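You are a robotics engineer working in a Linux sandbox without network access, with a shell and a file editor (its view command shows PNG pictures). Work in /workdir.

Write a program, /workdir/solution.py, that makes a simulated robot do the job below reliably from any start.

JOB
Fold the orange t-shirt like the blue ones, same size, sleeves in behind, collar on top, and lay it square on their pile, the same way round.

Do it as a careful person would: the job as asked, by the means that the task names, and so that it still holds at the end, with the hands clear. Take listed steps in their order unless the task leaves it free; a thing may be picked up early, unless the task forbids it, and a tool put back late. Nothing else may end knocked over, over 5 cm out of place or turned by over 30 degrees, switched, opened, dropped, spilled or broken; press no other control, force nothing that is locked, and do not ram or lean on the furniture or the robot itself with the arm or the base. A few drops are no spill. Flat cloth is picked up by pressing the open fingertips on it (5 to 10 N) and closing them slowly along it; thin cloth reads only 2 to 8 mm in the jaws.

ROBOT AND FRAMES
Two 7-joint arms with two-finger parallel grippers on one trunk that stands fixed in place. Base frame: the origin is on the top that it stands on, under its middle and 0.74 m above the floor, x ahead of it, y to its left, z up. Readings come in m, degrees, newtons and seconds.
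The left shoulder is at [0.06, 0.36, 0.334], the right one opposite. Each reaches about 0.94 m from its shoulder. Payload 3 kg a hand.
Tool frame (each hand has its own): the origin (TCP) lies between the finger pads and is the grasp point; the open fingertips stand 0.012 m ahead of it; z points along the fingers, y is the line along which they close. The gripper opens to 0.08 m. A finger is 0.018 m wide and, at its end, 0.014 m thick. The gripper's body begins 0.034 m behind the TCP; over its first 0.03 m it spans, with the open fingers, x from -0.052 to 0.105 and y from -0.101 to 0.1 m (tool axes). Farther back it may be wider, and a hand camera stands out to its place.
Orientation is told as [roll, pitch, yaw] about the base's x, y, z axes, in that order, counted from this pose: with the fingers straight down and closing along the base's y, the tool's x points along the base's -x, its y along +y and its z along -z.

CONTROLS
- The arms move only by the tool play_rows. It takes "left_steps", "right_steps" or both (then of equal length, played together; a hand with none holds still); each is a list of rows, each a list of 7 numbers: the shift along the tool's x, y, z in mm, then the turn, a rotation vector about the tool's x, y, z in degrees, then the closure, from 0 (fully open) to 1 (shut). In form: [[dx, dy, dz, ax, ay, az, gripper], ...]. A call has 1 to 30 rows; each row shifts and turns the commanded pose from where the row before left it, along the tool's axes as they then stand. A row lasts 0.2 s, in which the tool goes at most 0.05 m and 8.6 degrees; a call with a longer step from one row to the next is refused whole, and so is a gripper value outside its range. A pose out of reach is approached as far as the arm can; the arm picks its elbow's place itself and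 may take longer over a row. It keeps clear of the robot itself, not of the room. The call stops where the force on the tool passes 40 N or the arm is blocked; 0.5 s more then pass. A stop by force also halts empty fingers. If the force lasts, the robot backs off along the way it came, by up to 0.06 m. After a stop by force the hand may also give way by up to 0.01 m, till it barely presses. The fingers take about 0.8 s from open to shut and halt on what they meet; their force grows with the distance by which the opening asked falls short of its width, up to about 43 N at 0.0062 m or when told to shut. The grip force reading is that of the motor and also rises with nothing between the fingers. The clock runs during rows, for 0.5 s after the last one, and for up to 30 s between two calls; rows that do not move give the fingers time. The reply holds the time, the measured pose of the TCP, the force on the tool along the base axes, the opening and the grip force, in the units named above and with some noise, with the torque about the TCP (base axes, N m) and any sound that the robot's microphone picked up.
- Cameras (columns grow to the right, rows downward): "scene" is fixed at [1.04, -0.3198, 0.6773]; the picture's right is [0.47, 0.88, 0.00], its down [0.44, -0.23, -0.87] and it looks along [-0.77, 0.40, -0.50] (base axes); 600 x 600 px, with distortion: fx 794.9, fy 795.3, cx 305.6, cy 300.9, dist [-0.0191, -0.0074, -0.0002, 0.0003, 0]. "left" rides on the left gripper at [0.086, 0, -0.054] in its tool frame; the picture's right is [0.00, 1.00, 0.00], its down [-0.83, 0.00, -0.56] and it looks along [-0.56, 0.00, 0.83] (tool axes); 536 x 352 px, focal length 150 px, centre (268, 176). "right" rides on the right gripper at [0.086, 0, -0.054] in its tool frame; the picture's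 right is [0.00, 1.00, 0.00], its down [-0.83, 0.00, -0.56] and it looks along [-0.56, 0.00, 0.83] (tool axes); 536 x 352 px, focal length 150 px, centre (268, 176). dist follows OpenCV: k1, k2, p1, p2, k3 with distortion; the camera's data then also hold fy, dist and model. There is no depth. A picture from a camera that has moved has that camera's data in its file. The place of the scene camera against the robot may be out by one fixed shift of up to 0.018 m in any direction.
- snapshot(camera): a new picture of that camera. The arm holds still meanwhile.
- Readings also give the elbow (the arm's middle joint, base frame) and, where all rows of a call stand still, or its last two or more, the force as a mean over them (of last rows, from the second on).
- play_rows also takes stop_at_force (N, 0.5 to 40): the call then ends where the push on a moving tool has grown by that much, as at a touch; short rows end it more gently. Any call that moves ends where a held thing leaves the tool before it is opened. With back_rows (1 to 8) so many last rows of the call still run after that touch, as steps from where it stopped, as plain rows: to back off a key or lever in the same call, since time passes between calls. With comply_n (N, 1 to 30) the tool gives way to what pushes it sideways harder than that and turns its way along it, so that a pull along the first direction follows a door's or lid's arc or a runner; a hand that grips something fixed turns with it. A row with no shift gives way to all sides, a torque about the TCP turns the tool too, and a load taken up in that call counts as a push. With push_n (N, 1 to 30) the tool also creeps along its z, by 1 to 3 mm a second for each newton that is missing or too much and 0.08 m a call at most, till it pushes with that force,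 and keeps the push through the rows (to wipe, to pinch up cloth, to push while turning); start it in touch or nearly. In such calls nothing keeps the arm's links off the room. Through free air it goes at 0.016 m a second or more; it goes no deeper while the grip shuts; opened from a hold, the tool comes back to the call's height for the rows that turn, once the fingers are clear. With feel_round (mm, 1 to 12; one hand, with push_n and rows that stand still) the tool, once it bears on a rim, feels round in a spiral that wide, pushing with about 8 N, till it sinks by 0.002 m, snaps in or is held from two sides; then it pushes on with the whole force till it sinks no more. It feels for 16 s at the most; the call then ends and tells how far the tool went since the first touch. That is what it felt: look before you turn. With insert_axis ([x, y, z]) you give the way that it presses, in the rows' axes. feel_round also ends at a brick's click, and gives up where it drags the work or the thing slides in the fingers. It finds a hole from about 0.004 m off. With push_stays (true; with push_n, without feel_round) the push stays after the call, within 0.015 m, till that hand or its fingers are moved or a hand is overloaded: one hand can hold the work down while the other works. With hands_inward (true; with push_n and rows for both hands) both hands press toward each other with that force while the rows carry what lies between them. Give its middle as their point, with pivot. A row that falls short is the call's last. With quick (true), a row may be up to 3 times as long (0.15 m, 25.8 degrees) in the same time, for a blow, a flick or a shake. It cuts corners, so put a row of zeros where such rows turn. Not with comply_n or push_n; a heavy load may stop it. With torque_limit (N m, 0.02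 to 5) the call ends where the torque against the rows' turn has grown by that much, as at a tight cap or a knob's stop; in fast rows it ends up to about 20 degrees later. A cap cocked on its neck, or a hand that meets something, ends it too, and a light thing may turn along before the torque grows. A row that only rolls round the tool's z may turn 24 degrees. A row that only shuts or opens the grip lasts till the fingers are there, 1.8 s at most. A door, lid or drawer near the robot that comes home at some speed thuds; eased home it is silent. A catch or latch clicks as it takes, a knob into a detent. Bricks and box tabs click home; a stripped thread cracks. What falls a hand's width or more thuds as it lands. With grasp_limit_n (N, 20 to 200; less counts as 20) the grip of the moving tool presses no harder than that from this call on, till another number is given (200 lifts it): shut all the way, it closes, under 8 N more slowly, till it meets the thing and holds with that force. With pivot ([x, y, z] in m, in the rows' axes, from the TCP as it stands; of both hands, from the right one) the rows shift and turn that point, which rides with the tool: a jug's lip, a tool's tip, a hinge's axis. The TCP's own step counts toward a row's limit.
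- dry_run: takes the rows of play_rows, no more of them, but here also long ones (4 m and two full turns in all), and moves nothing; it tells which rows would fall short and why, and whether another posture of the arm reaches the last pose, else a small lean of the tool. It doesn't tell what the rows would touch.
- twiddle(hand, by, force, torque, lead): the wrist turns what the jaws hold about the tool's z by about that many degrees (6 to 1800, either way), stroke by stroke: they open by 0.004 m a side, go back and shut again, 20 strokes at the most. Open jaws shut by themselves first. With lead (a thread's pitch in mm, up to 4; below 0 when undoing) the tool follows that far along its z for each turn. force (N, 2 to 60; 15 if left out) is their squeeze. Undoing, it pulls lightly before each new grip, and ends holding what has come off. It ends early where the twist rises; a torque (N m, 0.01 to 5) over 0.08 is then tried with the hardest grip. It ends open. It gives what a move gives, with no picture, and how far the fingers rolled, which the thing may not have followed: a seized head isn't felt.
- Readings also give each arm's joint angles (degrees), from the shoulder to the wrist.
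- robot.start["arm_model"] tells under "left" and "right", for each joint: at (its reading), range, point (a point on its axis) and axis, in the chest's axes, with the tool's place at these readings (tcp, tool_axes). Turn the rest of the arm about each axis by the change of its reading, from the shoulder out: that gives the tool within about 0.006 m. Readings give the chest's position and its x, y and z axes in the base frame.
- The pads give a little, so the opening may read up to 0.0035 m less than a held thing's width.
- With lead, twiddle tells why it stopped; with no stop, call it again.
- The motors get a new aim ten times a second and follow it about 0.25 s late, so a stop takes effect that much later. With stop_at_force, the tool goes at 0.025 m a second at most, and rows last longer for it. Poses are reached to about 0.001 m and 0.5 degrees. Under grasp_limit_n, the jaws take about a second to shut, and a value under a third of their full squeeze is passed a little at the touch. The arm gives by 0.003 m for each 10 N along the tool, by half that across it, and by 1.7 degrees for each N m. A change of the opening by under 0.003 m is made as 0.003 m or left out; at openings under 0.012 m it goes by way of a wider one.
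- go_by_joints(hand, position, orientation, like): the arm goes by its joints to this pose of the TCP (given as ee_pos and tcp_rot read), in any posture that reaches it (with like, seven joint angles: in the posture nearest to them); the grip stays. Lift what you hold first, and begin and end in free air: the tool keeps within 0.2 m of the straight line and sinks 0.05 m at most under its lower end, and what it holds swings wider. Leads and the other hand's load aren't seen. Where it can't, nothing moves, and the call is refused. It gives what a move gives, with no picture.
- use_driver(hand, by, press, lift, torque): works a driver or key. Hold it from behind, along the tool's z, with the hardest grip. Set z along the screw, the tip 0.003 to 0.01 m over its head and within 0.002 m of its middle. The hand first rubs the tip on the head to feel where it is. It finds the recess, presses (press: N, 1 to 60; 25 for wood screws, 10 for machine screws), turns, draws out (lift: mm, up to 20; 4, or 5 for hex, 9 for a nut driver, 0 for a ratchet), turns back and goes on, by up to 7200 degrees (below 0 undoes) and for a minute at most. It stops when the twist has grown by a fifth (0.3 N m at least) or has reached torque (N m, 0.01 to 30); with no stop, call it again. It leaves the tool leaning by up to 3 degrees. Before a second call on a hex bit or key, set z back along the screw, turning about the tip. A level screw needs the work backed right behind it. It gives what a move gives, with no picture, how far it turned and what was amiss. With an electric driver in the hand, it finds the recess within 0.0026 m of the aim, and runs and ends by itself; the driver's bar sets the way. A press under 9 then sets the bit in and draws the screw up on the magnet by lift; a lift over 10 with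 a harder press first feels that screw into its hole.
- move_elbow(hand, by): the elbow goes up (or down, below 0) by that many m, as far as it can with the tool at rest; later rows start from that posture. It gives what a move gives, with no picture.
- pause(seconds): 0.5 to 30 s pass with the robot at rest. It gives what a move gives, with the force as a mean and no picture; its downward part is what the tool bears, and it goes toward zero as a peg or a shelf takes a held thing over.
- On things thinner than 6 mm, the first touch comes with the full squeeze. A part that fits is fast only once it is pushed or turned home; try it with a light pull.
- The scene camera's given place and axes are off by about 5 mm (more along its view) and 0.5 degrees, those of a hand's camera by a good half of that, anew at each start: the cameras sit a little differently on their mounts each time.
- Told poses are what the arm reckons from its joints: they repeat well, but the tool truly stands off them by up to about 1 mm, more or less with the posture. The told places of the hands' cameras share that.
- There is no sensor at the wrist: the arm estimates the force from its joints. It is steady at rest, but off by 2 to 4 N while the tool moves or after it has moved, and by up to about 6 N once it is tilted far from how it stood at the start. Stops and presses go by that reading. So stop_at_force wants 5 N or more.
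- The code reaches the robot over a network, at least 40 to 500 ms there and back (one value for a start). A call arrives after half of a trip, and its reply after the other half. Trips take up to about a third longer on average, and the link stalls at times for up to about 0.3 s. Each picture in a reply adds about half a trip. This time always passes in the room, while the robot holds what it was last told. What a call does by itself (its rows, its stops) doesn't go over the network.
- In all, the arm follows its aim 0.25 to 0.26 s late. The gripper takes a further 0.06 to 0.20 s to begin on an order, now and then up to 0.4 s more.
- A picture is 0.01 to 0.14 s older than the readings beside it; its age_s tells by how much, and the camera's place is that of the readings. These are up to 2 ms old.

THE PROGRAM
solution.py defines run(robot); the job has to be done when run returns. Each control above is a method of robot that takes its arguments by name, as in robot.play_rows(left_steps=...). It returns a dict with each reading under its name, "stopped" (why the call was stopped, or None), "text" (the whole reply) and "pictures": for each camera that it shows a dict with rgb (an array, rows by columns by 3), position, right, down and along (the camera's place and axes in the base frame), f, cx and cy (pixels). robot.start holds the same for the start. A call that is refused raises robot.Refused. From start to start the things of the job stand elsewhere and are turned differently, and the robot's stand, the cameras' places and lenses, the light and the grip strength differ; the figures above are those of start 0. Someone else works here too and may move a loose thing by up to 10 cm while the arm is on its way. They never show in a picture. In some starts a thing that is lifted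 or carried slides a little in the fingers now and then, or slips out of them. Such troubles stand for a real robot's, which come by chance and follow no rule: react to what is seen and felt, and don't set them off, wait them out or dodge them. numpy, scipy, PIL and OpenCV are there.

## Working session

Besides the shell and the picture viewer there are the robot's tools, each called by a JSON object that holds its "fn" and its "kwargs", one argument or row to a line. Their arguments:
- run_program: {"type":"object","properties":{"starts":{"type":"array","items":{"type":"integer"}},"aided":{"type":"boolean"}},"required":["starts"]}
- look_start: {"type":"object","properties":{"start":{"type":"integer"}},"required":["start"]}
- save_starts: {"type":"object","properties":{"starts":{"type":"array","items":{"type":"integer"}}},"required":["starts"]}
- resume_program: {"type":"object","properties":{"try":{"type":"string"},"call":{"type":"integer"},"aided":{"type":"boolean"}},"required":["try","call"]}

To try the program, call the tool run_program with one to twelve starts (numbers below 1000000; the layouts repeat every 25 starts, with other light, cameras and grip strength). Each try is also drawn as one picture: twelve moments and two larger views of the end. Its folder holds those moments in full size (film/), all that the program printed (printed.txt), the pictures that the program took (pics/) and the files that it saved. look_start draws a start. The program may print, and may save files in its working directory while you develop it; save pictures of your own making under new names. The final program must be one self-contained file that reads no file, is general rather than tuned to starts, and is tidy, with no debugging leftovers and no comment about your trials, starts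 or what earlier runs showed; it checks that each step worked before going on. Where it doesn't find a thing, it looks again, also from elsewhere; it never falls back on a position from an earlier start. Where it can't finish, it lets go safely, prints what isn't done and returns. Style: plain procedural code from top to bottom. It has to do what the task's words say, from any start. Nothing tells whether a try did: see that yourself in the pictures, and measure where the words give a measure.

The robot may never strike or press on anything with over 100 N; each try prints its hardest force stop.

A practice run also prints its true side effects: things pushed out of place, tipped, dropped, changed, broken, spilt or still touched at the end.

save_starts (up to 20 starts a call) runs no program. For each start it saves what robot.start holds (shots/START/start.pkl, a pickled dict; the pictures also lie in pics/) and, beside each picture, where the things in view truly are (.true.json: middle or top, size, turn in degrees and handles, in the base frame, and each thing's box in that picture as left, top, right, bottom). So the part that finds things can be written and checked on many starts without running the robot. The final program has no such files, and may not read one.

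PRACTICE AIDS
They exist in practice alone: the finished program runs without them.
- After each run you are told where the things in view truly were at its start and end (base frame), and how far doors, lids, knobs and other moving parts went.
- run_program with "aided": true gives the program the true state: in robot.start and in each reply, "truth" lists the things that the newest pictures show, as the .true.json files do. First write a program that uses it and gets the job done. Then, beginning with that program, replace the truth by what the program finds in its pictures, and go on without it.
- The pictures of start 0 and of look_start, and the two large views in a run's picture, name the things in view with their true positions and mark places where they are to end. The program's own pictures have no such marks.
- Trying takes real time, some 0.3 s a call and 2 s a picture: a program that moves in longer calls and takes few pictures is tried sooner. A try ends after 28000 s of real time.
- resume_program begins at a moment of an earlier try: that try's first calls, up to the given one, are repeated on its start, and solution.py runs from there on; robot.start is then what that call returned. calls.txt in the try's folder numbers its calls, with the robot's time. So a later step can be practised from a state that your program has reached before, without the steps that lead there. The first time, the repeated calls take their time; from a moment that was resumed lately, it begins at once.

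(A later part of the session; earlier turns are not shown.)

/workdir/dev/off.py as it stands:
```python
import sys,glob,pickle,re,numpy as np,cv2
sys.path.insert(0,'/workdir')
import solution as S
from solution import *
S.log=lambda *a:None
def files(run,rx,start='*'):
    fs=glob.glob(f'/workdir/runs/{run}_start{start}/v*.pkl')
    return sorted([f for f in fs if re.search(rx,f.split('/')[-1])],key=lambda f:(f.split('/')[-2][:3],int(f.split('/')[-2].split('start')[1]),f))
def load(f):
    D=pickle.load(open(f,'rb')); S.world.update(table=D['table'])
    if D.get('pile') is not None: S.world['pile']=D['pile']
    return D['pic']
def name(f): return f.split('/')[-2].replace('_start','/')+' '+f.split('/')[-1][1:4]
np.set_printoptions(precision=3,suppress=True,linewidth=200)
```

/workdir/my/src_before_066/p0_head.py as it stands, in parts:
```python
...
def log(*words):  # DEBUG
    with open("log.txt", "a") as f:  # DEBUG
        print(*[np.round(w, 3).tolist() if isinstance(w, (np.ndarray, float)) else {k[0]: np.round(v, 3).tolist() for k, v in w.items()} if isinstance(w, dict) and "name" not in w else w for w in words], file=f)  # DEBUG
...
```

View /workdir/my/a.png

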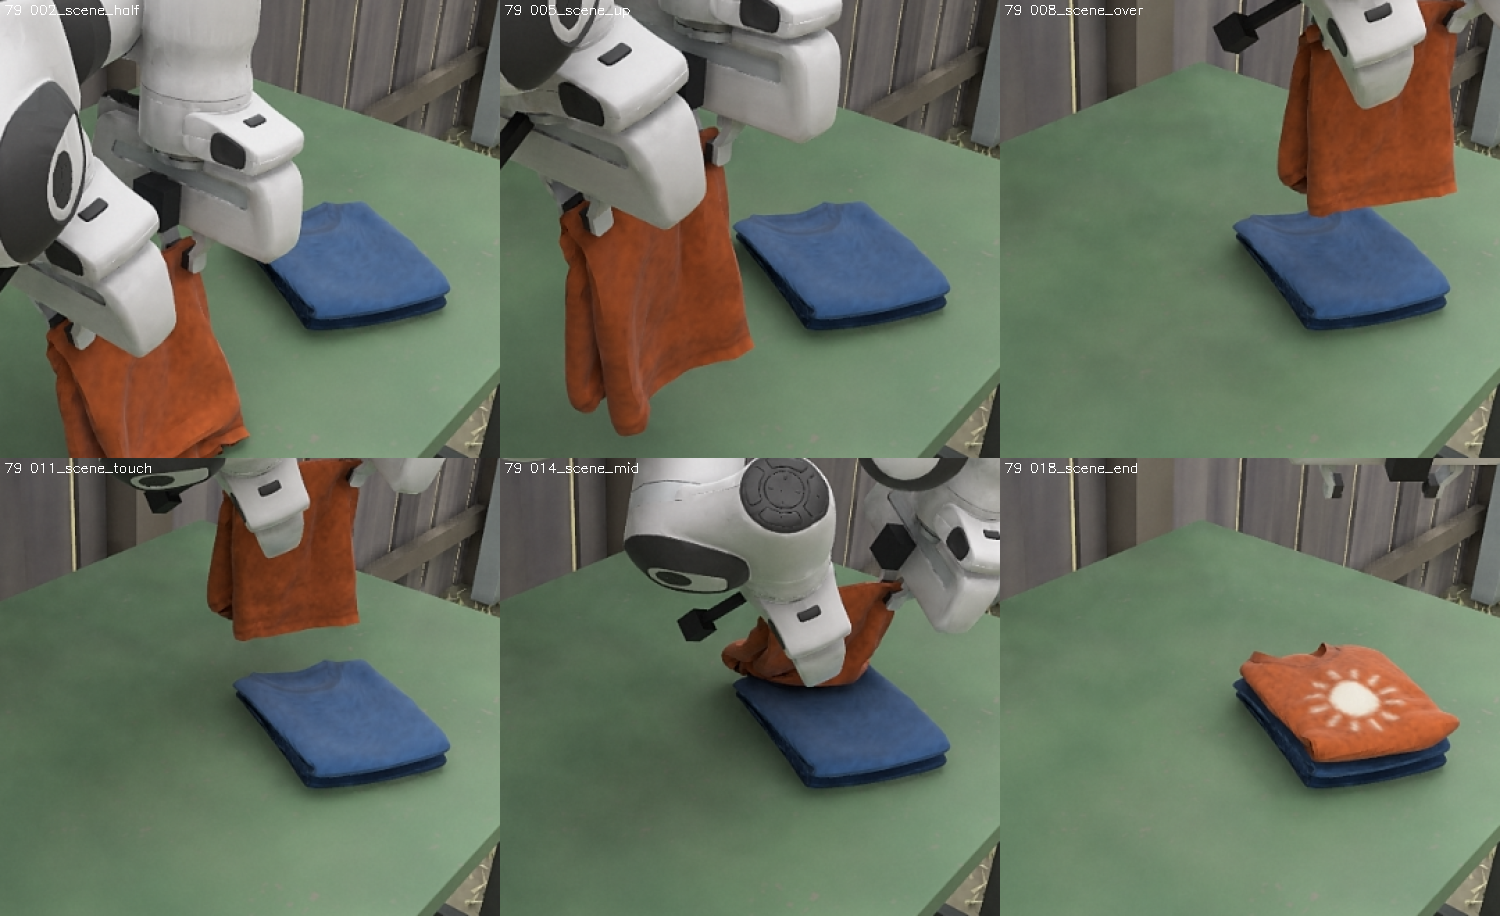

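```bash
cd /workdir; cat > dev/prot.py <<'EOF'
import glob,re
for d in sorted(glob.glob('/workdir/runs/0*_start*')):
    try: L=open(d+'/log.txt').read().split('\n')
    except: continue
    ends=[i for i,l in enumerate(L) if l.startswith('END')]
    if not ends: continue
    L=L[:ends[0]+1]
    sn=[l for l in L if l.startswith('sleeve -1')]; sf=[l for l in L if l.startswith('sleeve 1')]
    if not sn: continue
    ed=[l for l in L if l.startswith('edges')]
    print(d[14:], sn[-1].split()[2], sf[-1].split()[2] if sf else '-', L[-1][4:130])
EOF
python3 dev/prot.py; H=0.13 FLOW=1 python3 dev/close.py 065 "_first" 10 5 79 >/dev/null; cat dev/viz.py | head -40
```

```text
044_start35 0.221 0.246 proud [0.03, 0.006, -0.002, 0.011] box [0.013, 0.001] 0.73 0.236 0.184 out 0.013 print [-0.033, 0.007]
045_start28 0.193 0.231 proud [0.002, 0.004, 0.007, 0.007] box [-0.005, -0.0] 0.326 0.226 0.193 out 0.007 print [-0.033, 0.002]
045_start36 0.207 0.208 proud [0.003, 0.019, 0.003, 0.016] box [-0.004, 0.001] -2.074 0.219 0.203 out 0.009 print [-0.03, 0.0]
045_start38 0.207 0.236 proud [-0.002, -0.003, 0.011, 0.026] box [-0.011, -0.009] -0.573 0.224 0.183 out 0.02 print [-0.03, 0.01]
045_start42 0.195 0.238 proud [0.003, 0.022, 0.007, 0.018] box [-0.005, 0.006] 8.124 0.218 0.193 out 0.017 print [-0.031, -0.019]
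050_start33 0.221 0.221 proud [-0.0, 0.006, 0.007, 0.013] box [-0.008, -0.005] 0.205 0.215 0.194 out 0.012 print [-0.038, 0.001]
050_start40 0.237 0.236 proud [-0.021, 0.01, 0.016, 0.013] box [-0.022, -0.001] 2.341 0.206 0.193 out 0.013 print [-0.033, 0.023]
050_start42 0.24 0.225 proud [0.009, 0.008, 0.013, 0.003] box [-0.0, 0.005] -2.843 0.226 0.186 out 0.009 print [-0.024, 0.012]
050_start46 0.237 0.198 proud [0.0, 0.005, 0.007, 0.006] box [-0.008, -0.002] -0.238 0.223 0.188 out 0.01 print [-0.028, 0.01]
050_start47 0.234 0.229 proud [-0.001, 0.01, 0.006, 0.021] box [-0.006, -0.006] 2.665 0.224 0.199 out 0.012 print [-0.034, 0.0]
056_start25 0.228 0.191 proud [0.003, 0.024, 0.003, 0.017] box [-0.003, 0.003] 1.652 0.22 0.217 out 0.008 print [-0.041, 0.002]
056_start29 0.232 0.226 proud [-0.002, 0.014, 0.016, 0.013] box [-0.011, -0.002] -1.178 0.226 0.207 out 0.013 print [-0.029, 0.003]
056_start32 0.203 0.231 proud [0.01, 0.011, 0.012, 0.006] box [-0.002, 0.004] -4.025 0.238 0.186 out 0.008 print [-0.026, 0.012]
056_start33 0.19 0.214 proud [0.002, 0.024, 0.007, 0.004] box [-0.007, 0.005] -2.435 0.221 0.192 out 0.014 print [-0.032, -0.017]
056_start36 0.231 0.22 proud [-0.003, 0.011, 0.008, 0.019] box [-0.007, -0.001] 0.738 0.22 0.193 out 0.014 print [-0.03, -0.004]
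056_start43 0.193 0.206 proud [0.013, 0.01, 0.014, 0.004] box [-0.003, 0.005] -4.269 0.241 0.18 out 0.011 print [-0.016, 0.001]
056_start46 0.198 0.189 proud [0.008, -0.0, 0.005, 0.006] box [-0.002, -0.002] 0.081 0.227 0.178 out 0.008 print [-0.031, -0.0]
056_start47 0.223 0.209 proud [-0.001, 0.021, 0.005, 0.004] box [-0.005, 0.006] -1.087 0.22 0.198 out 0.008 print [-0.036, -0.003]
057_start52 0.225 0.216 proud [-0.003, 0.03, 0.007, 0.012] box [-0.009, 0.001] -1.204 0.219 0.199 out 0.022 print [-0.032, -0.012]
057_start55 0.221 0.226 proud [-0.002, 0.006, 0.014, 0.015] box [-0.013, 0.002] 0.258 0.224 0.183 out 0.017 print [-0.032, 0.007]
057_start56 0.2 0.224 proud [0.012, 0.007, 0.006, 0.01] box [-0.001, -0.001] 2.203 0.229 0.193 out 0.009 print [-0.033, 0.003]
057_start59 0.188 0.205 proud [-0.002, 0.003, 0.007, 0.003] box [-0.011, 0.0] 1.308 0.216 0.186 out 0.013 print [-0.03, -0.005]
057_start60 0.223 0.206 proud [0.006, 0.006, 0.008, -0.011] box [-0.005, 0.007] 1.843 0.224 0.174 out 0.011 print [-0.033, -0.012]
057_start62 0.235 0.23 proud [0.003, -0.006, 0.01, 0.003] box [-0.005, -0.002] -3.081 0.224 0.167 out 0.009 print [-0.032, 0.005]
057_start64 0.226 0.237 proud [0.014, 0.002, 0.005, 0.005] box [0.002, 0.001] 0.684 0.233 0.182 out 0.01 print [-0.032, 0.002]
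057_start66 0.228 0.217 proud [-0.006, 0.02, 0.01, 0.001] box [-0.01, 0.013] 4.111 0.208 0.195 out 0.015 print [-0.047, 0.003]
057_start69 0.23 0.233 proud [-0.004, 0.013, 0.017, 0.005] box [-0.013, 0.006] -5.012 0.231 0.186 out 0.011 print [-0.028, 0.014]
057_start70 0.235 0.221 proud [0.005, -0.002, 0.01, 0.002] box [-0.008, -0.004] 0.074 0.224 0.171 out 0.012 print [-0.03, -0.001]
063_start50 0.174 0.201 proud [0.017, 0.014, -0.011, 0.005] box [0.009, -0.0] -0.783 0.216 0.19 out 0.012 print [-0.032, 0.002]
063_start51 0.176 0.175 proud [0.01, 0.011, -0.003, 0.009] box [0.004, -0.0] -0.461 0.22 0.191 out 0.008 print [-0.018, -0.038]
063_start57 0.231 0.248 proud [0.009, 0.008, -0.002, -0.005] box [0.002, 0.006] -2.264 0.22 0.172 out 0.011 print [-0.031, -0.001]
063_start58 0.218 0.228 proud [0.016, 0.018, -0.004, 0.011] box [0.005, 0.001] -4.858 0.228 0.2 out 0.009 print [-0.027, -0.008]
063_start61 0.232 0.243 proud [0.016, -0.005, -0.0, 0.001] box [0.003, -0.004] 1.893 0.225 0.17 out 0.01 print [-0.028, -0.002]
063_start67 0.188 0.245 proud [-0.001, -0.006, 0.004, -0.004] box [-0.005, -0.001] -0.227 0.215 0.165 out 0.007 print [-0.035, 0.004]
063_start68 0.191 0.213 proud [0.006, 0.001, -0.002, 0.014] box [-0.0, -0.009] 3.205 0.219 0.193 out 0.009 print [-0.04, -0.002]
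063_start71 0.2 0.216 proud [0.014, 0.017, 0.0, 0.011] box [0.002, 0.0] -0.873 0.225 0.202 out 0.012 print [-0.03, 0.019]
063_start72 0.189 0.219 proud [0.016, 0.026, -0.003, 0.016] box [0.004, 0.004] 2.975 0.229 0.218 out 0.01 print [-0.029, 0.016]
063_start74 0.232 0.201 proud [0.014, -0.002, -0.002, 0.015] box [0.003, -0.006] 1.946 0.223 0.184 out 0.009 print [-0.031, 0.005]
065_start75 0.208 0.172 proud [0.004, 0.012, 0.009, 0.019] box [-0.008, -0.002] -2.211 0.223 0.193 out 0.016 print [-0.037, -0.001]
065_start77 0.198 0.232 proud [0.019, -0.005, 0.006, 0.006] box [0.004, -0.007] 1.335 0.238 0.173 out 0.006 print [-0.025, 0.004]
065_start78 0.23 0.252 proud [0.012, -0.004, 0.002, 0.002] box [-0.001, -0.003] 0.754 0.224 0.177 out 0.012 print [-0.032, -0.005]
065_start79 0.214 0.255 proud [0.012, 0.023, 0.0, 0.004] box [0.001, -0.003] 1.658 0.228 0.181 out 0.029 print [-0.03, -0.006]
065_start80 0.22 0.237 proud [0.004, -0.007, 0.01, 0.012] box [-0.008, -0.006] 3.004 0.224 0.17 out 0.01 print [-0.03, -0.009]
065_start81 0.193 0.192 proud [0.015, -0.001, 0.001, -0.003] box [0.004, 0.0] 0.902 0.231 0.172 out 0.006 print [-0.026, -0.012]
065_start82 0.248 0.204 proud [-0.0, 0.006, 0.007, 0.003] box [-0.005, -0.0] -0.027 0.218 0.183 out 0.007 print [-0.038, 0.022]
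065_start83 0.209 0.231 proud [0.011, 0.002, 0.006, 0.007] box [-0.002, -0.003] -1.234 0.226 0.186 out 0.012 print [-0.032, 0.006]
065_start84 0.225 0.245 proud [0.019, -0.003, 0.004, 0.003] box [0.005, -0.003] 1.314 0.24 0.176 out 0.005 print [-0.026, -0.007]
065_start85 0.228 0.25 proud [0.001, -0.003, 0.001, -0.0] box [-0.003, -0.004] 0.375 0.222 0.178 out 0.006 print [-0.032, 0.001]
065_start86 0.238 0.226 proud [0.005, 0.019, 0.004, 0.011] box [-0.002, 0.002] -2.825 0.225 0.197 out 0.011 print [-0.031, -0.014]
import numpy as np, cv2, pickle, glob, json, sys
def project(pic, P):
    d = P - np.asarray(pic["position"])
    z = d @ np.asarray(pic["along"])
    x = d @ np.asarray(pic["right"]) / np.maximum(z,1e-4); y = d @ np.asarray(pic["down"]) / np.maximum(z,1e-4)
    if "dist" in pic:
        k1,k2,p1,p2,k3 = pic["dist"]; r2 = np.minimum(x*x+y*y,2)
        s = 1+k1*r2+k2*r2*r2+k3*r2**3
        x,y = x*s+2*p1*x*y+p2*(r2+2*x*x), y*s+p1*(r2+2*y*y)+2*p2*x*y
    u = pic["cx"]+pic["f"]*x; v = pic["cy"]+pic.get("fy",pic["f"])*y
    u = np.where(z>1e-3,u,-1e4)
    return u,v
def top(pic, x0=-0.3,x1=1.0,y0=-0.6,y1=0.9,res=0.002,z=0.0,grid=0.1):
    xs = np.arange(x1,x0,-res); ys = np.arange(y1,y0,-res)
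    X,Y = np.meshgrid(xs,ys,indexing="ij")
    u,v = project(pic,np.stack([X,Y,np.full_like(X,z)],-1))
    im = cv2.remap(np.ascontiguousarray(pic["rgb"][...,::-1]),u.astype("f4"),v.astype("f4"),cv2.INTER_CUBIC)
    if grid:
        for gx in np.arange(np.ceil(x0/grid)*grid,x1,grid):
            for gy in np.arange(np.ceil(y0/grid)*grid,y1,grid):
                c=(int(round((y1-gy)/res)),int(round((x1-gx)/res)))
                cv2.drawMarker(im,c,(255,255,255),cv2.MARKER_CROSS,5,1)
            cv2.putText(im,"%.2f"%gx,(2,int((x1-gx)/res)+4),0,0.4,(0,255,255),1)
        for gy in np.arange(np.ceil(y0/grid)*grid,y1,grid):
            cv2.putText(im,"%.2f"%gy,(int((y1-gy)/res)-14,12),0,0.4,(0,255,255),1)
    return im
def load(p):
    if p.endswith('.png'):
        d=json.load(open(p[:-4]+'.json')); d={k:(np.array(v) if isinstance(v,list) else v) for k,v in d.items()}
        d['rgb']=cv2.imread(p)[...,::-1].copy(); return d
    return pickle.load(open(p,"rb"))["pic"]
def tile(ims,cols,scale=1.0):
    h=max(i.shape[0] for i in ims); w=max(i.shape[1] for i in ims)
    ims=[cv2.copyMakeBorder(i,0,h-i.shape[0],0,w-i.shape[1],cv2.BORDER_CONSTANT) for i in ims]
    while len(ims)%cols: ims.append(np.zeros_like(ims[0]))
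    o=np.vstack([np.hstack(ims[r:r+cols]) for r in range(0,len(ims),cols)])
    return o if scale==1 else cv2.resize(o,None,fx=scale,fy=scale,interpolation=cv2.INTER_AREA if scale<1 else cv2.INTER_CUBIC)
def unit(d): return np.array([np.cos(np.radians(d)),np.sin(np.radians(d))])
def frame(pic,O,A,a0,a1,b,res=0.001,z=0.0,grid=0.05):
    aa=np.arange(a1,a0,-res); bb=np.arange(-b,b,res)
```

```bash
cd /workdir; cat dev/seq.py; cat dev/rs.py; python3 dev/seq.py 065
```

```text
import sys,os; sys.path.insert(0,'/workdir/dev')
from off import *
from viz import frame as vframe, tile
run,start,rx=sys.argv[1:4]; res=float(os.environ.get('RES',0.0015)); cols=int(os.environ.get('COLS',6))
u0,u1,v0,v1=[float(x) for x in os.environ.get('WIN','0.03,0.36,-0.43,0.08').split(',')]
ims=[]
for f in files(run,rx,start):
    p=pickle.load(open(f,'rb'))['pic']; w=int((u1-u0)/res); h=int((v1-v0)/res)
    if 'scene' in f:
        c=[int(x) for x in os.environ.get('CROP','100,400,100,560').split(',')]
        im=cv2.resize(p['rgb'][c[2]:c[3],c[0]:c[1],::-1],(w,h),interpolation=cv2.INTER_AREA)
    else:
        im=np.ascontiguousarray(vframe(p,(u0+u1)/2*unit(45),135,v0,v1,(u1-u0)/2,res,float(os.environ.get('Z',0.008)),0))
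        for gu in np.arange(np.ceil(u0/0.05)*0.05,u1,0.05):
            for gv in np.arange(np.ceil(v0/0.05)*0.05,v1,0.05):
                cv2.drawMarker(im,(int(round((gu-u0)/res)),int(round((v1-gv)/res))),(255,255,255),cv2.MARKER_CROSS,3,1)
    im=np.ascontiguousarray(im); cv2.putText(im,f.split('/')[-1][5:-4],(4,14),0,0.45,(255,255,255),1); ims.append(im)
cv2.imwrite('/workdir/my/a.png',tile(ims,cols))
import sys,os; sys.path.insert(0,'/workdir/dev')
from off import *
from viz import frame as vframe, tile
# rs.py RUN N starts... : the first N spread pictures after the last restart, with the chosen pairs
run,N=sys.argv[1],int(sys.argv[2]); res=float(os.environ.get('RES',0.003)); u0,u1,v0,v1=-0.05,0.7,-0.5,0.16; ims=[]; SK=int(os.environ.get('SKIP',0))
for s in sys.argv[3:]:
    d=f'/workdir/runs/{run}_start{s}'; L=open(d+'/log.txt').read().split('\n')
    R=[i for i,l in enumerate(L) if l.startswith('RESULT')]; i0=R[0] if len(R)>1 and not os.environ.get('ALL') else 0
    row=[]; cur=None
    px=lambda xy:tuple(int(x) for x in np.round([(np.array(xy)@unit(45)-u0)/res,(v1-np.array(xy)@unit(135))/res]))
    for l in L[i0:]:
        m=re.match(r'photo (\d+) right (spread|shake)',l)
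        if m:
            f=glob.glob(d+'/v%03d_*'%int(m.group(1)))[0]
            cur=np.ascontiguousarray(vframe(load(f),(u0+u1)/2*unit(45),135,v0,v1,(u1-u0)/2,res,0.008,0)); cv2.putText(cur,s+' '+m.group(1),(4,14),0,0.45,(255,255,255),1); row.append(cur)
        elif l.startswith('spots') and cur is not None:
            n=[float(x) for x in re.findall(r'-?\d+\.\d+',l)[:4]]; ok=not l.endswith('None')
            cv2.line(cur,px(n[:2]),px(n[2:]),(255,255,255) if ok else (0,0,0),1)
            if ok: cv2.putText(cur,l.split('] ')[2][0],px(n[2:]),0,0.5,(0,255,255),1)
    row=row[SK:SK+N]
    ims+=row+[np.zeros_like(row[0])]*(N-len(row))
cv2.imwrite('/workdir/my/a.png',tile(ims,N))Traceback (most recent call last):
  File "/workdir/dev/seq.py", line 4, in <module>
    run,start,rx=sys.argv[1:4]; res=float(os.environ.get('RES',0.0015)); cols=int(os.environ.get('COLS',6))
    ^^^^^^^^^^^^
ValueError: not enough values to unpack (expected 3, got 1)
```

```bash
cd /workdir; for s in 75 77 78 79 80 81 83 84 85 86; do echo "== $s"; python3 - <<EOF
import re
L=open('runs/065_start$s/log.txt').read().split('\n')
i0=[i for i,l in enumerate(L) if l.startswith('RESULT')][0]
t=0;o=[]
for l in L[i0:]:
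    m=re.match(r'move t ([\d.]+)',l)
    if m: t=float(m.group(1)); continue
    if l.startswith('shake'): o.append('%d:SH%s'%(t,'-none' if l.endswith('None') else l[8]))
    elif l.startswith('tip'): o.append(l.split()[1][0]+l.split()[-1])
    elif l.startswith('taker None'): o.append('NOPOSE')
    elif l.startswith('MISSED'): o.append('miss')
    elif l.startswith('ABORT'): o.append('ABORT')
    elif l.startswith('lane'): o.append('%d:LAY-%s-%s'%(t,l.split()[2],l.split()[3]))
    elif l.startswith('shirt'): o.append('[A%s ag%s]'%(l.split()[1],l.split()[-1]))
    elif l.startswith('spots') and l.endswith('None'): o.append('nospot')
    elif l.startswith('RESULT'): o.append(l[7:])
print(' '.join(o))
EOF
done; RES=0.0032 python3 dev/rs.py 065 8 75 77 78 79 80 81 83 84 85 86
```

```text
== 75
it does not lie neatly on the pile 399.5 [A0.048 ag0.0] 413:SHr [A0.027 ag0.0] 473:SHr l0.093 ABORT l0.2 ABORT ABORT ABORT ABORT r0.208 ABORT NOPOSE ABORT ABORT [A0.033 ag0.0] 600:SHr l0.175 r0.219 l0.225 r0.243 810:LAY-diagonal-0.474 [A0.077 ag0.411] [A0.077 ag0.411] 889:LAY-side-0.208 respread False 910.3
== 77
None 424.4 [A0.055 ag0.0] 436:SHr l0.084 ABORT l0.2 ABORT r0.243 l0.236 r0.207 637:LAY-tips-0.368 [A0.054 ag0.149] 688:LAY-hem-0.208 [A0.129 ag0.995] 758:LAY-side-0.326 [A0.133 ag0.931] 823:LAY-hem-0.277 [A0.13 ag1.0] respread True 853.3
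== 78
None 342.7 [A0.052 ag0.03] 349:SH-none 356:SHl miss miss [A0.052 ag0.0] 383:SH-none 386:SHl miss miss ABORT [A0.052 ag0.02] 408:SH-none 415:SHl miss miss [A0.052 ag0.0] 438:SH-none 445:SHl miss miss [A0.052 ag0.0] 468:SH-none 476:SHl miss miss [A0.052 ag0.025] 504:SH-none 507:SHl miss miss [A0.052 ag0.0] 535:SH-none 537:SHl miss miss [A0.052 ag0.035] 564:SH-none 566:SHl miss miss [A0.052 ag0.0] 594:SH-none 597:SHl miss miss [A0.052 ag0.0] 625:SH-none 628:SHl miss miss [A0.052 ag0.0] 656:SH-none 659:SHl miss miss [A0.052 ag0.015] 687:SH-none 690:SHl miss miss [A0.052 ag0.035] 718:SH-none 721:SHl miss ABORT miss [A0.052 ag0.0] 751:SH-none 754:SHl miss ABORT miss [A0.052 ag0.03] 785:SH-none 788:SHl miss miss [A0.052 ag0.0] 816:SH-none 819:SHl miss miss [A0.052 ag0.0] 853:SHr respread False 891.6
== 79
it does not lie neatly on the pile 331.6 [A0.049 ag0.035] 342:SHr [A0.029 ag0.0] 403:SHr l0.108 ABORT l0.213 r0.216 l0.247 r0.271 600:LAY-diagonal-0.465 [A0.077 ag0.297] 657:LAY-side-0.305 [A0.12 ag0.713] 720:LAY-hem-0.336 [A0.123 ag0.837] 776:LAY-hem-0.284 [A0.114 ag0.812] 836:LAY-hem-0.294 [A0.113 ag0.837] 886:LAY-hem-0.292 respread False 907.3
== 80
None 321.6 [A0.047 ag0.0] 337:SHr [A0.03 ag0.0] 384:SHr l0.11 ABORT l0.23 r0.256 l0.26 r0.289 562:LAY-diagonal-0.498 [A0.087 ag0.411] 608:LAY-side-0.328 [A0.134 ag0.891] 667:LAY-hem-0.283 ABORT [A0.04 ag0.252] 704:SHr l0.23 r0.29 l0.253 r0.239 882:LAY-diagonal-0.468 respread False 895.9
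== 81
None 336.5 [A0.048 ag0.005] 347:SHr l0.057 ABORT l0.165 NOPOSE [A0.025 ag0.0] 407:SHr l0.128 ABORT l0.23 r0.259 l0.265 r0.254 576:LAY-diagonal-0.48 [A0.075 ag0.441] 626:LAY-side-0.34 [A0.126 ag0.822] 683:LAY-hem-0.247 [A0.116 ag0.782] 740:LAY-hem-0.279 [A0.118 ag0.985] nospot [A0.12 ag0.946] nospot 817:LAY-hem-0.283 [A0.117 ag0.965] nospot [A0.116 ag0.866] nospot 890:LAY-hem-0.298 respread False 904.9
== 83
None 420.1 [A0.044 ag0.0] 434:SHr [A0.023 ag0.0] 492:SHr l0.102 ABORT l0.199 r0.228 l0.217 r0.205 714:LAY-tips-0.384 [A0.045 ag0.213] 768:LAY-hem-0.296 [A0.063 ag0.431] 827:LAY-hem-0.208 [A0.117 ag0.946] 894:LAY-side-0.341 respread False 913.5
== 84
None 379.4 [A0.053 ag0.0] 392:SHr [A0.027 ag0.0] 446:SHr [A0.032 ag0.0] 495:SHr l0.121 ABORT l0.242 r0.219 l0.221 r0.233 713:LAY-diagonal-0.474 [A0.074 ag0.45] 773:LAY-side-0.37 [A0.114 ag0.772] 843:LAY-hem-0.276 [A0.106 ag0.941] nospot respread False 903.5
== 85
None 321.2 [A0.052 ag0.0] 331:SHr [A0.028 ag0.0] 385:SHr l0.118 ABORT l0.255 r0.282 l0.244 r0.263 570:LAY-diagonal-0.445 [A0.092 ag0.5] 626:LAY-side-0.322 [A0.14 ag0.965] 690:LAY-hem-0.294 [A0.135 ag0.96] 746:LAY-side-0.342 [A0.145 ag1.0] 803:LAY-hem-0.3 [A0.142 ag1.0] respread True 834.1
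== 86
None 376.8 [A0.048 ag0.0] 388:SHr [A0.031 ag0.0] 442:SHr l0.153 ABORT r0.254 l0.258 r0.28 619:LAY-diagonal-0.491 [A0.074 ag0.396] 668:LAY-side-0.368 [A0.082 ag0.361] 723:LAY-hem-0.288 [A0.117 ag0.733] 796:LAY-hem-0.243 [A0.118 ag0.941] 866:LAY-side-0.32 respread False 885.1
```

View /workdir/my/a.png

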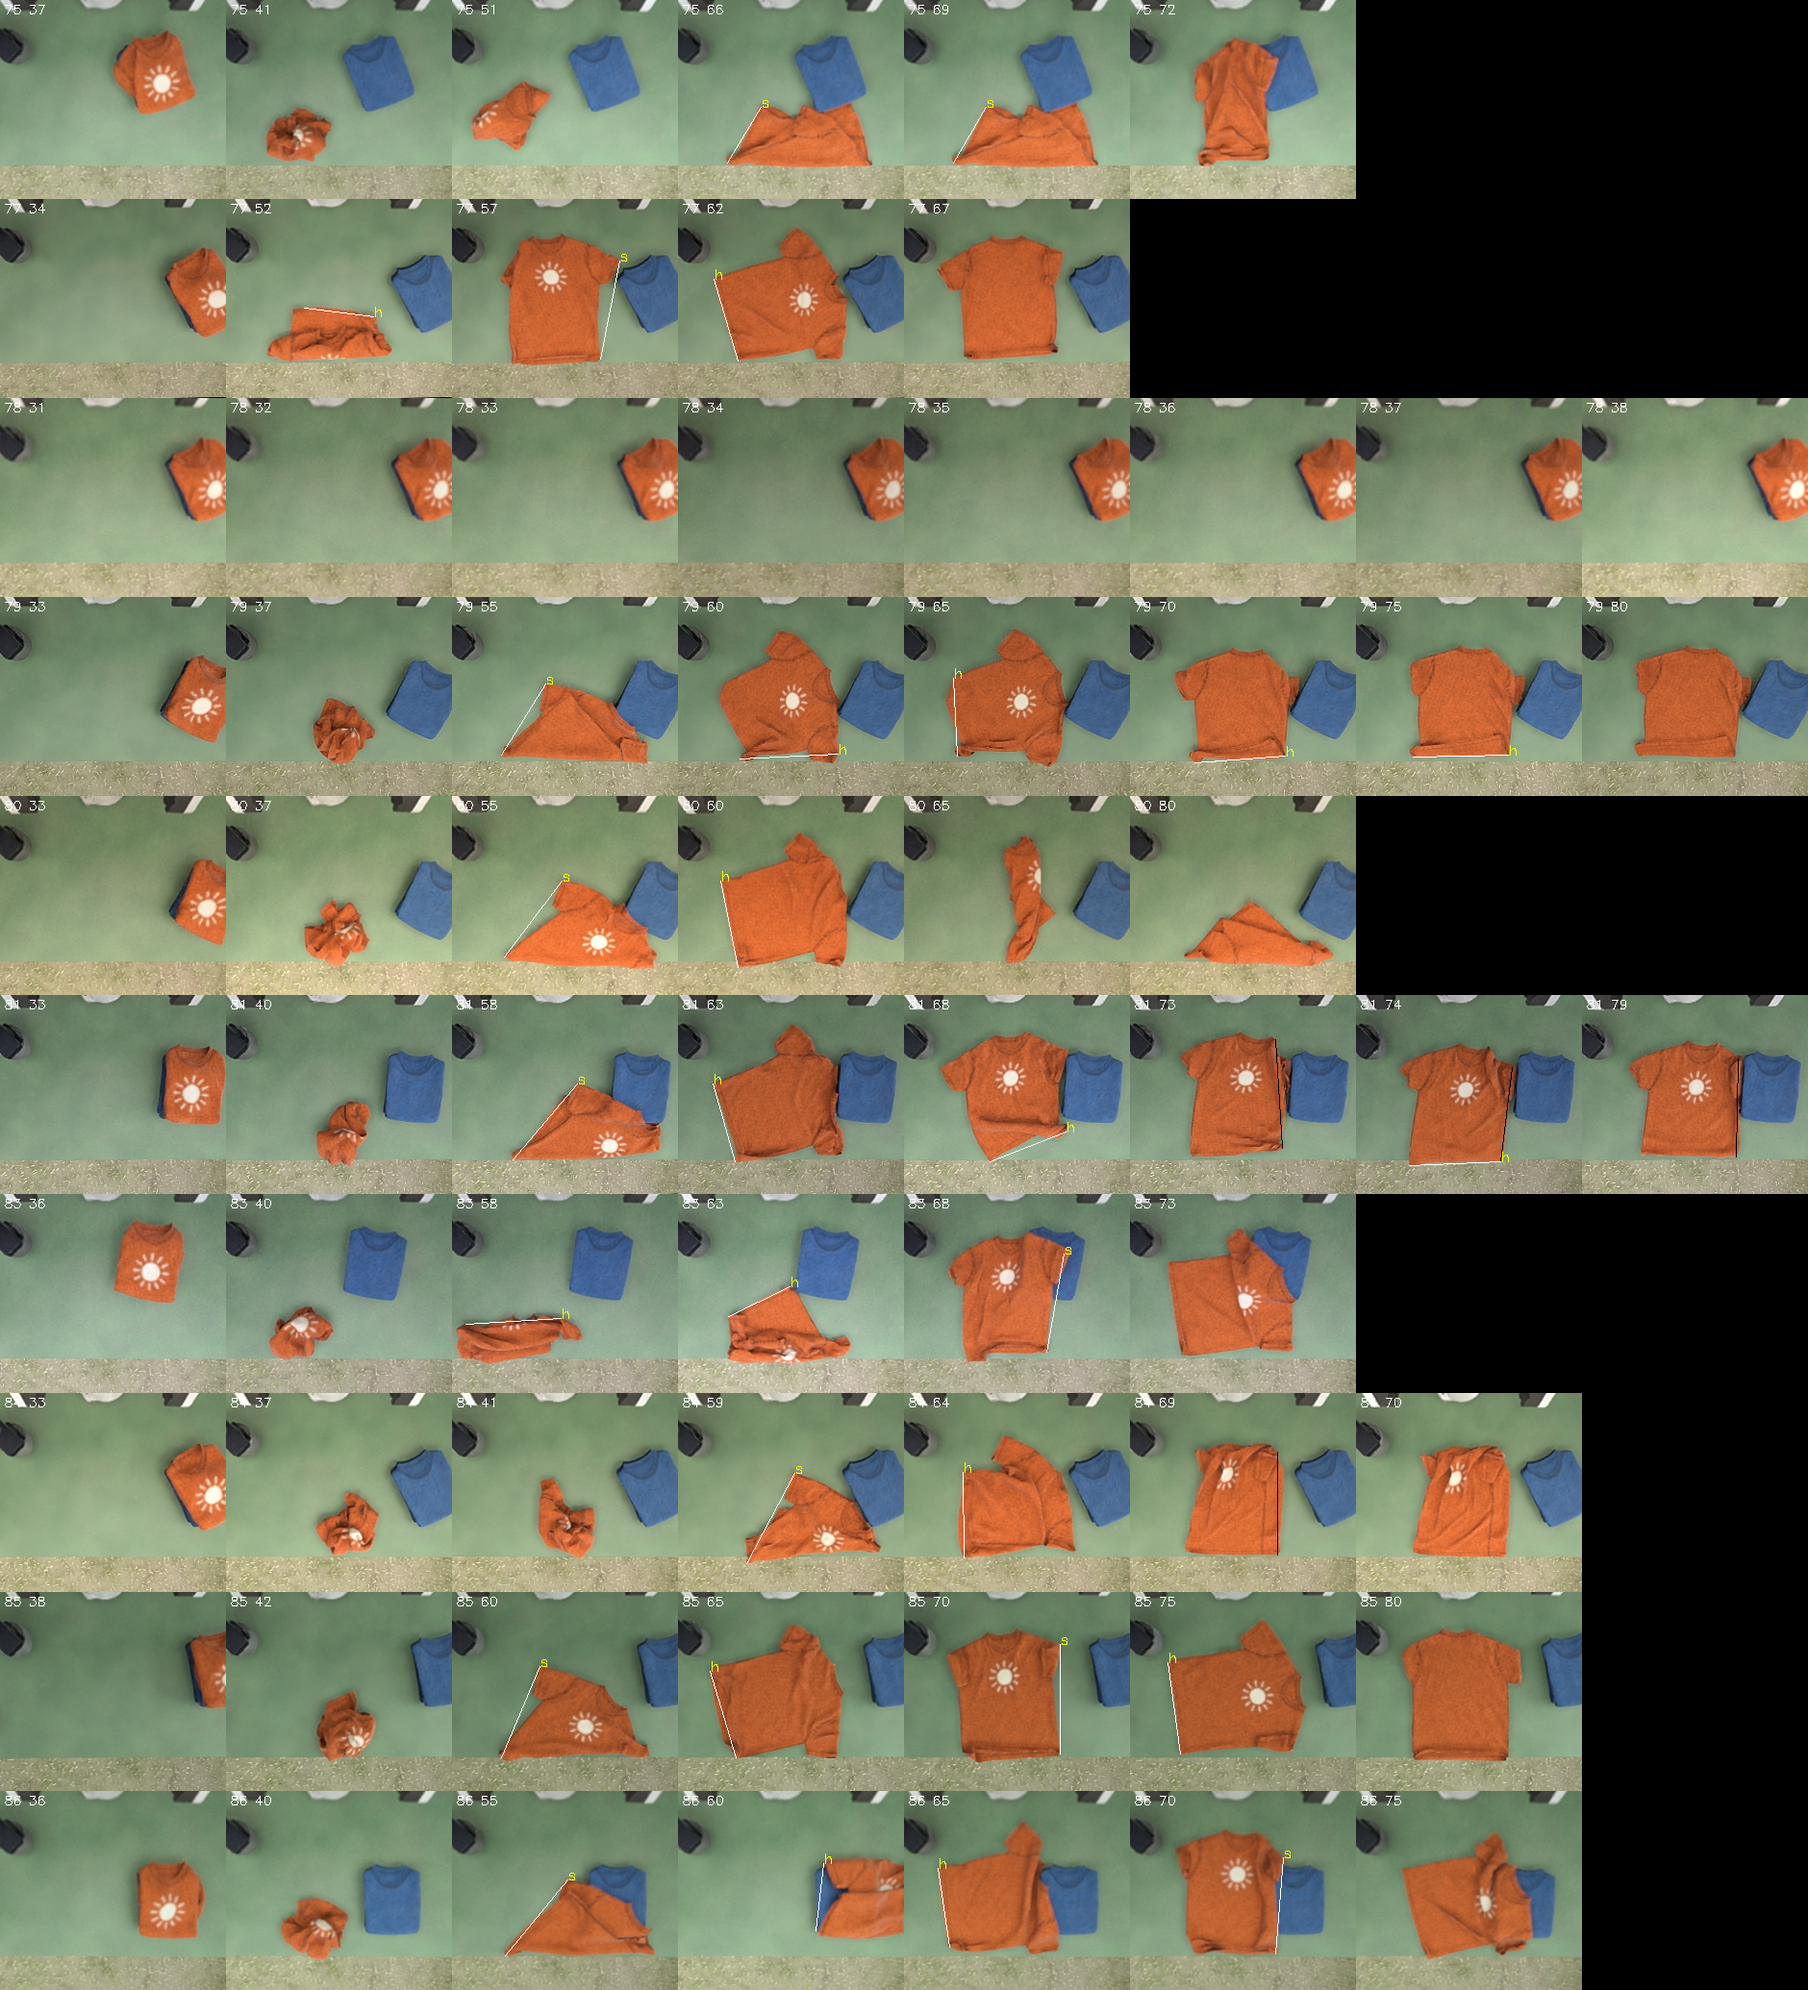

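```bash
cd /workdir; ALL=1 RES=0.0025 python3 dev/rs.py 065 6 76 77 79; cp my/a.png my/b1.png; ALL=1 RES=0.0025 python3 dev/rs.py 063 6 51 50; cp my/a.png my/b2.png; python3 -c "
import cv2,numpy as np
cv2.imwrite('my/a.png',np.vstack([cv2.imread('my/b1.png'),cv2.imread('my/b2.png')]))"; grep -n "spots\|lane\|pull\|choices\|MISS\|ABORT\|ELBOW" runs/065_start76/log.txt | cut -c1-260 | head -60
```

```text
21:choices [0.267, 0.172, -0.06, 0.276, 0.186] [0.245, 0.172, -0.06, 0.332, 0.126] [0.243, 0.296, -0.056, 0.276, 0.186]
27:spots [0.172, -0.06] [0.276, 0.186] tips {'l': [0.274, 0.164, 0.016, -92.917, -1.018, -19.974, 0.312], 'r': [0.19, -0.023, 0.015, 67.083, -3.894, -9.211, 0.312]}
44:pull 0.216 2.546
46:pull 0.232 3.394
48:pull 0.248 4.384
50:pull 0.264 6.788
51:lane 0.16 tips 0.256
66:choices [1.8, 0.362, 0.034, 0.178, -0.106] [1.612, 0.188, -0.222, 0.362, 0.034] [0.317, 0.21, -0.244, 0.362, 0.034]
71:spots [0.178, -0.106] [0.362, 0.034] hem {'l': [0.333, 0.005, 0.016, -142.734, 15.917, 12.11, 0.312], 'r': [0.184, -0.079, 0.015, 37.266, 7.958, 6.055, 0.312]}
86:pull 0.216 4.596
88:pull 0.232 6.718
89:lane 0.33 hem 0.224
106:choices [1.926, 0.44, -0.112, 0.624, 0.07] [1.905, 0.474, -0.096, 0.62, 0.088] [1.887, 0.44, -0.112, 0.62, 0.088]
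108:spots [0.44, -0.112] [0.624, 0.07] hem None
128:choices [1.858, 0.444, -0.118, 0.562, 0.084] [1.818, 0.378, 0.28, 0.13, 0.128] [1.782, 0.126, -0.022, 0.444, -0.118]
130:spots [0.444, -0.118] [0.562, 0.084] hem None
131:spots [0.13, 0.128] [0.378, 0.28] hem None
138:spots [0.444, -0.118] [0.126, -0.022] hem {'l': [0.145, -0.033, 0.014, -16.798, 0.0, 0.0, 0.312], 'r': [0.431, -0.089, 0.014, 163.202, 0.0, 0.0, 0.312]}
150:ELBOW [-0.033, 0.3989, 0.6449] [41.2, -30.6, 22.9, 160.2, 13.5, 58.4, 4.7]
159:pull 0.303 0.828
161:pull 0.319 2.101
163:pull 0.335 4.859
165:pull 0.351 8.324
166:lane 0.33 hem 0.343
168:ELBOW [-0.0261, 0.4311, 0.6409] [29.8, -34.1, -13.3, 126.8, -5.4, 102.2, -115.5]
170:ELBOW [-0.06, 0.409, 0.634] [15.4, -37.7, -10.6, 131.0, -3.9, 107.9, -127.2]
172:ELBOW [-0.1092, 0.3761, 0.6128] [1.3, -45.7, -8.2, 137.5, -2.8, 105.0, -138.8]
174:ELBOW [-0.133, 0.3769, 0.597] [0.5, -50.7, -10.7, 140.8, -3.6, 101.9, -140.9]
176:ELBOW [-0.1008, 0.3769, 0.6181] [1.7, -44.1, -8.7, 141.1, -3.9, 102.2, -138.8]
178:ELBOW [-0.088, 0.3779, 0.6251] [2.8, -41.6, -7.6, 144.0, -3.1, 97.2, -136.8]
191:choices [2.0, 0.37, -0.178, 0.148, -0.09] [1.914, 0.148, -0.09, 0.37, -0.178] [1.791, 0.148, -0.09, 0.192, 0.252]
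196:ABORT
200:spots [0.37, -0.178] [0.148, -0.09] hem {'l': [0.168, -0.097, 0.015, -21.623, -9.296, 3.685, 0.312], 'r': [0.351, -0.168, 0.015, 158.377, 9.296, -3.685, 0.312]}
218:pull 0.216 3.394
220:pull 0.232 7.92
221:lane 0.33 hem 0.224
225:ELBOW [-0.0651, 0.3871, 0.6349] [9.0, -37.6, -4.7, 132.6, 7.7, 117.2, -127.3]
227:ELBOW [-0.106, 0.3501, 0.615] [-5.8, -45.2, -5.0, 138.9, 14.1, 115.5, -140.4]
229:ELBOW [-0.1071, 0.35, 0.614] [-5.8, -45.4, -4.5, 139.0, 5.2, 118.8, -141.7]
245:choices [1.907, 0.424, -0.122, 0.596, 0.058] [1.903, 0.452, -0.11, 0.596, 0.058] [1.852, 0.156, 0.21, 0.39, 0.326]
246:spots [0.424, -0.122] [0.596, 0.058] hem None
266:choices [1.883, 0.444, -0.134, 0.564, 0.062] [1.788, 0.104, 0.1, 0.374, 0.252] [1.768, 0.132, -0.006, 0.444, -0.134]
268:spots [0.444, -0.134] [0.564, 0.062] hem None
269:spots [0.104, 0.1] [0.374, 0.252] hem None
276:spots [0.444, -0.134] [0.132, -0.006] hem {'l': [0.155, -0.005, 0.014, -22.306, 0.0, 0.0, 0.312], 'r': [0.429, -0.11, 0.014, 157.694, 0.0, 0.0, 0.312]}
287:ELBOW [-0.0479, 0.392, 0.64] [35.0, -32.5, 25.7, 161.0, 15.7, 58.8, -6.9]
296:pull 0.304 1.768
298:pull 0.32 4.525
300:pull 0.336 5.445
302:pull 0.352 6.01
303:lane 0.33 hem 0.344
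305:ELBOW [-0.0459, 0.4078, 0.6389] [20.0, -35.4, -6.3, 128.7, -2.5, 99.9, -119.6]
307:ELBOW [-0.0641, 0.4179, 0.6299] [17.8, -38.9, -12.4, 131.6, -4.5, 107.9, -125.9]
309:ELBOW [-0.0869, 0.383, 0.625] [4.5, -41.6, -7.9, 134.8, -2.8, 108.0, -135.3]
311:ELBOW [-0.1121, 0.3849, 0.6109] [3.6, -46.4, -9.8, 138.0, -3.8, 105.3, -137.0]
313:ELBOW [-0.127, 0.3338, 0.5999] [-9.7, -49.9, -4.2, 141.1, -0.4, 102.3, -146.7]
327:choices [2.0, 0.374, -0.17, 0.156, -0.098] [1.848, 0.156, -0.098, 0.374, -0.17] [1.792, 0.156, -0.098, 0.182, 0.248]
333:spots [0.374, -0.17] [0.156, -0.098] hem {'l': [0.177, -0.102, 0.015, -18.277, -9.496, 3.136, 0.312], 'r': [0.355, -0.16, 0.015, 161.723, 9.496, -3.136, 0.312]}
348:pull 0.216 7.071
349:lane 0.33 hem 0.208
```

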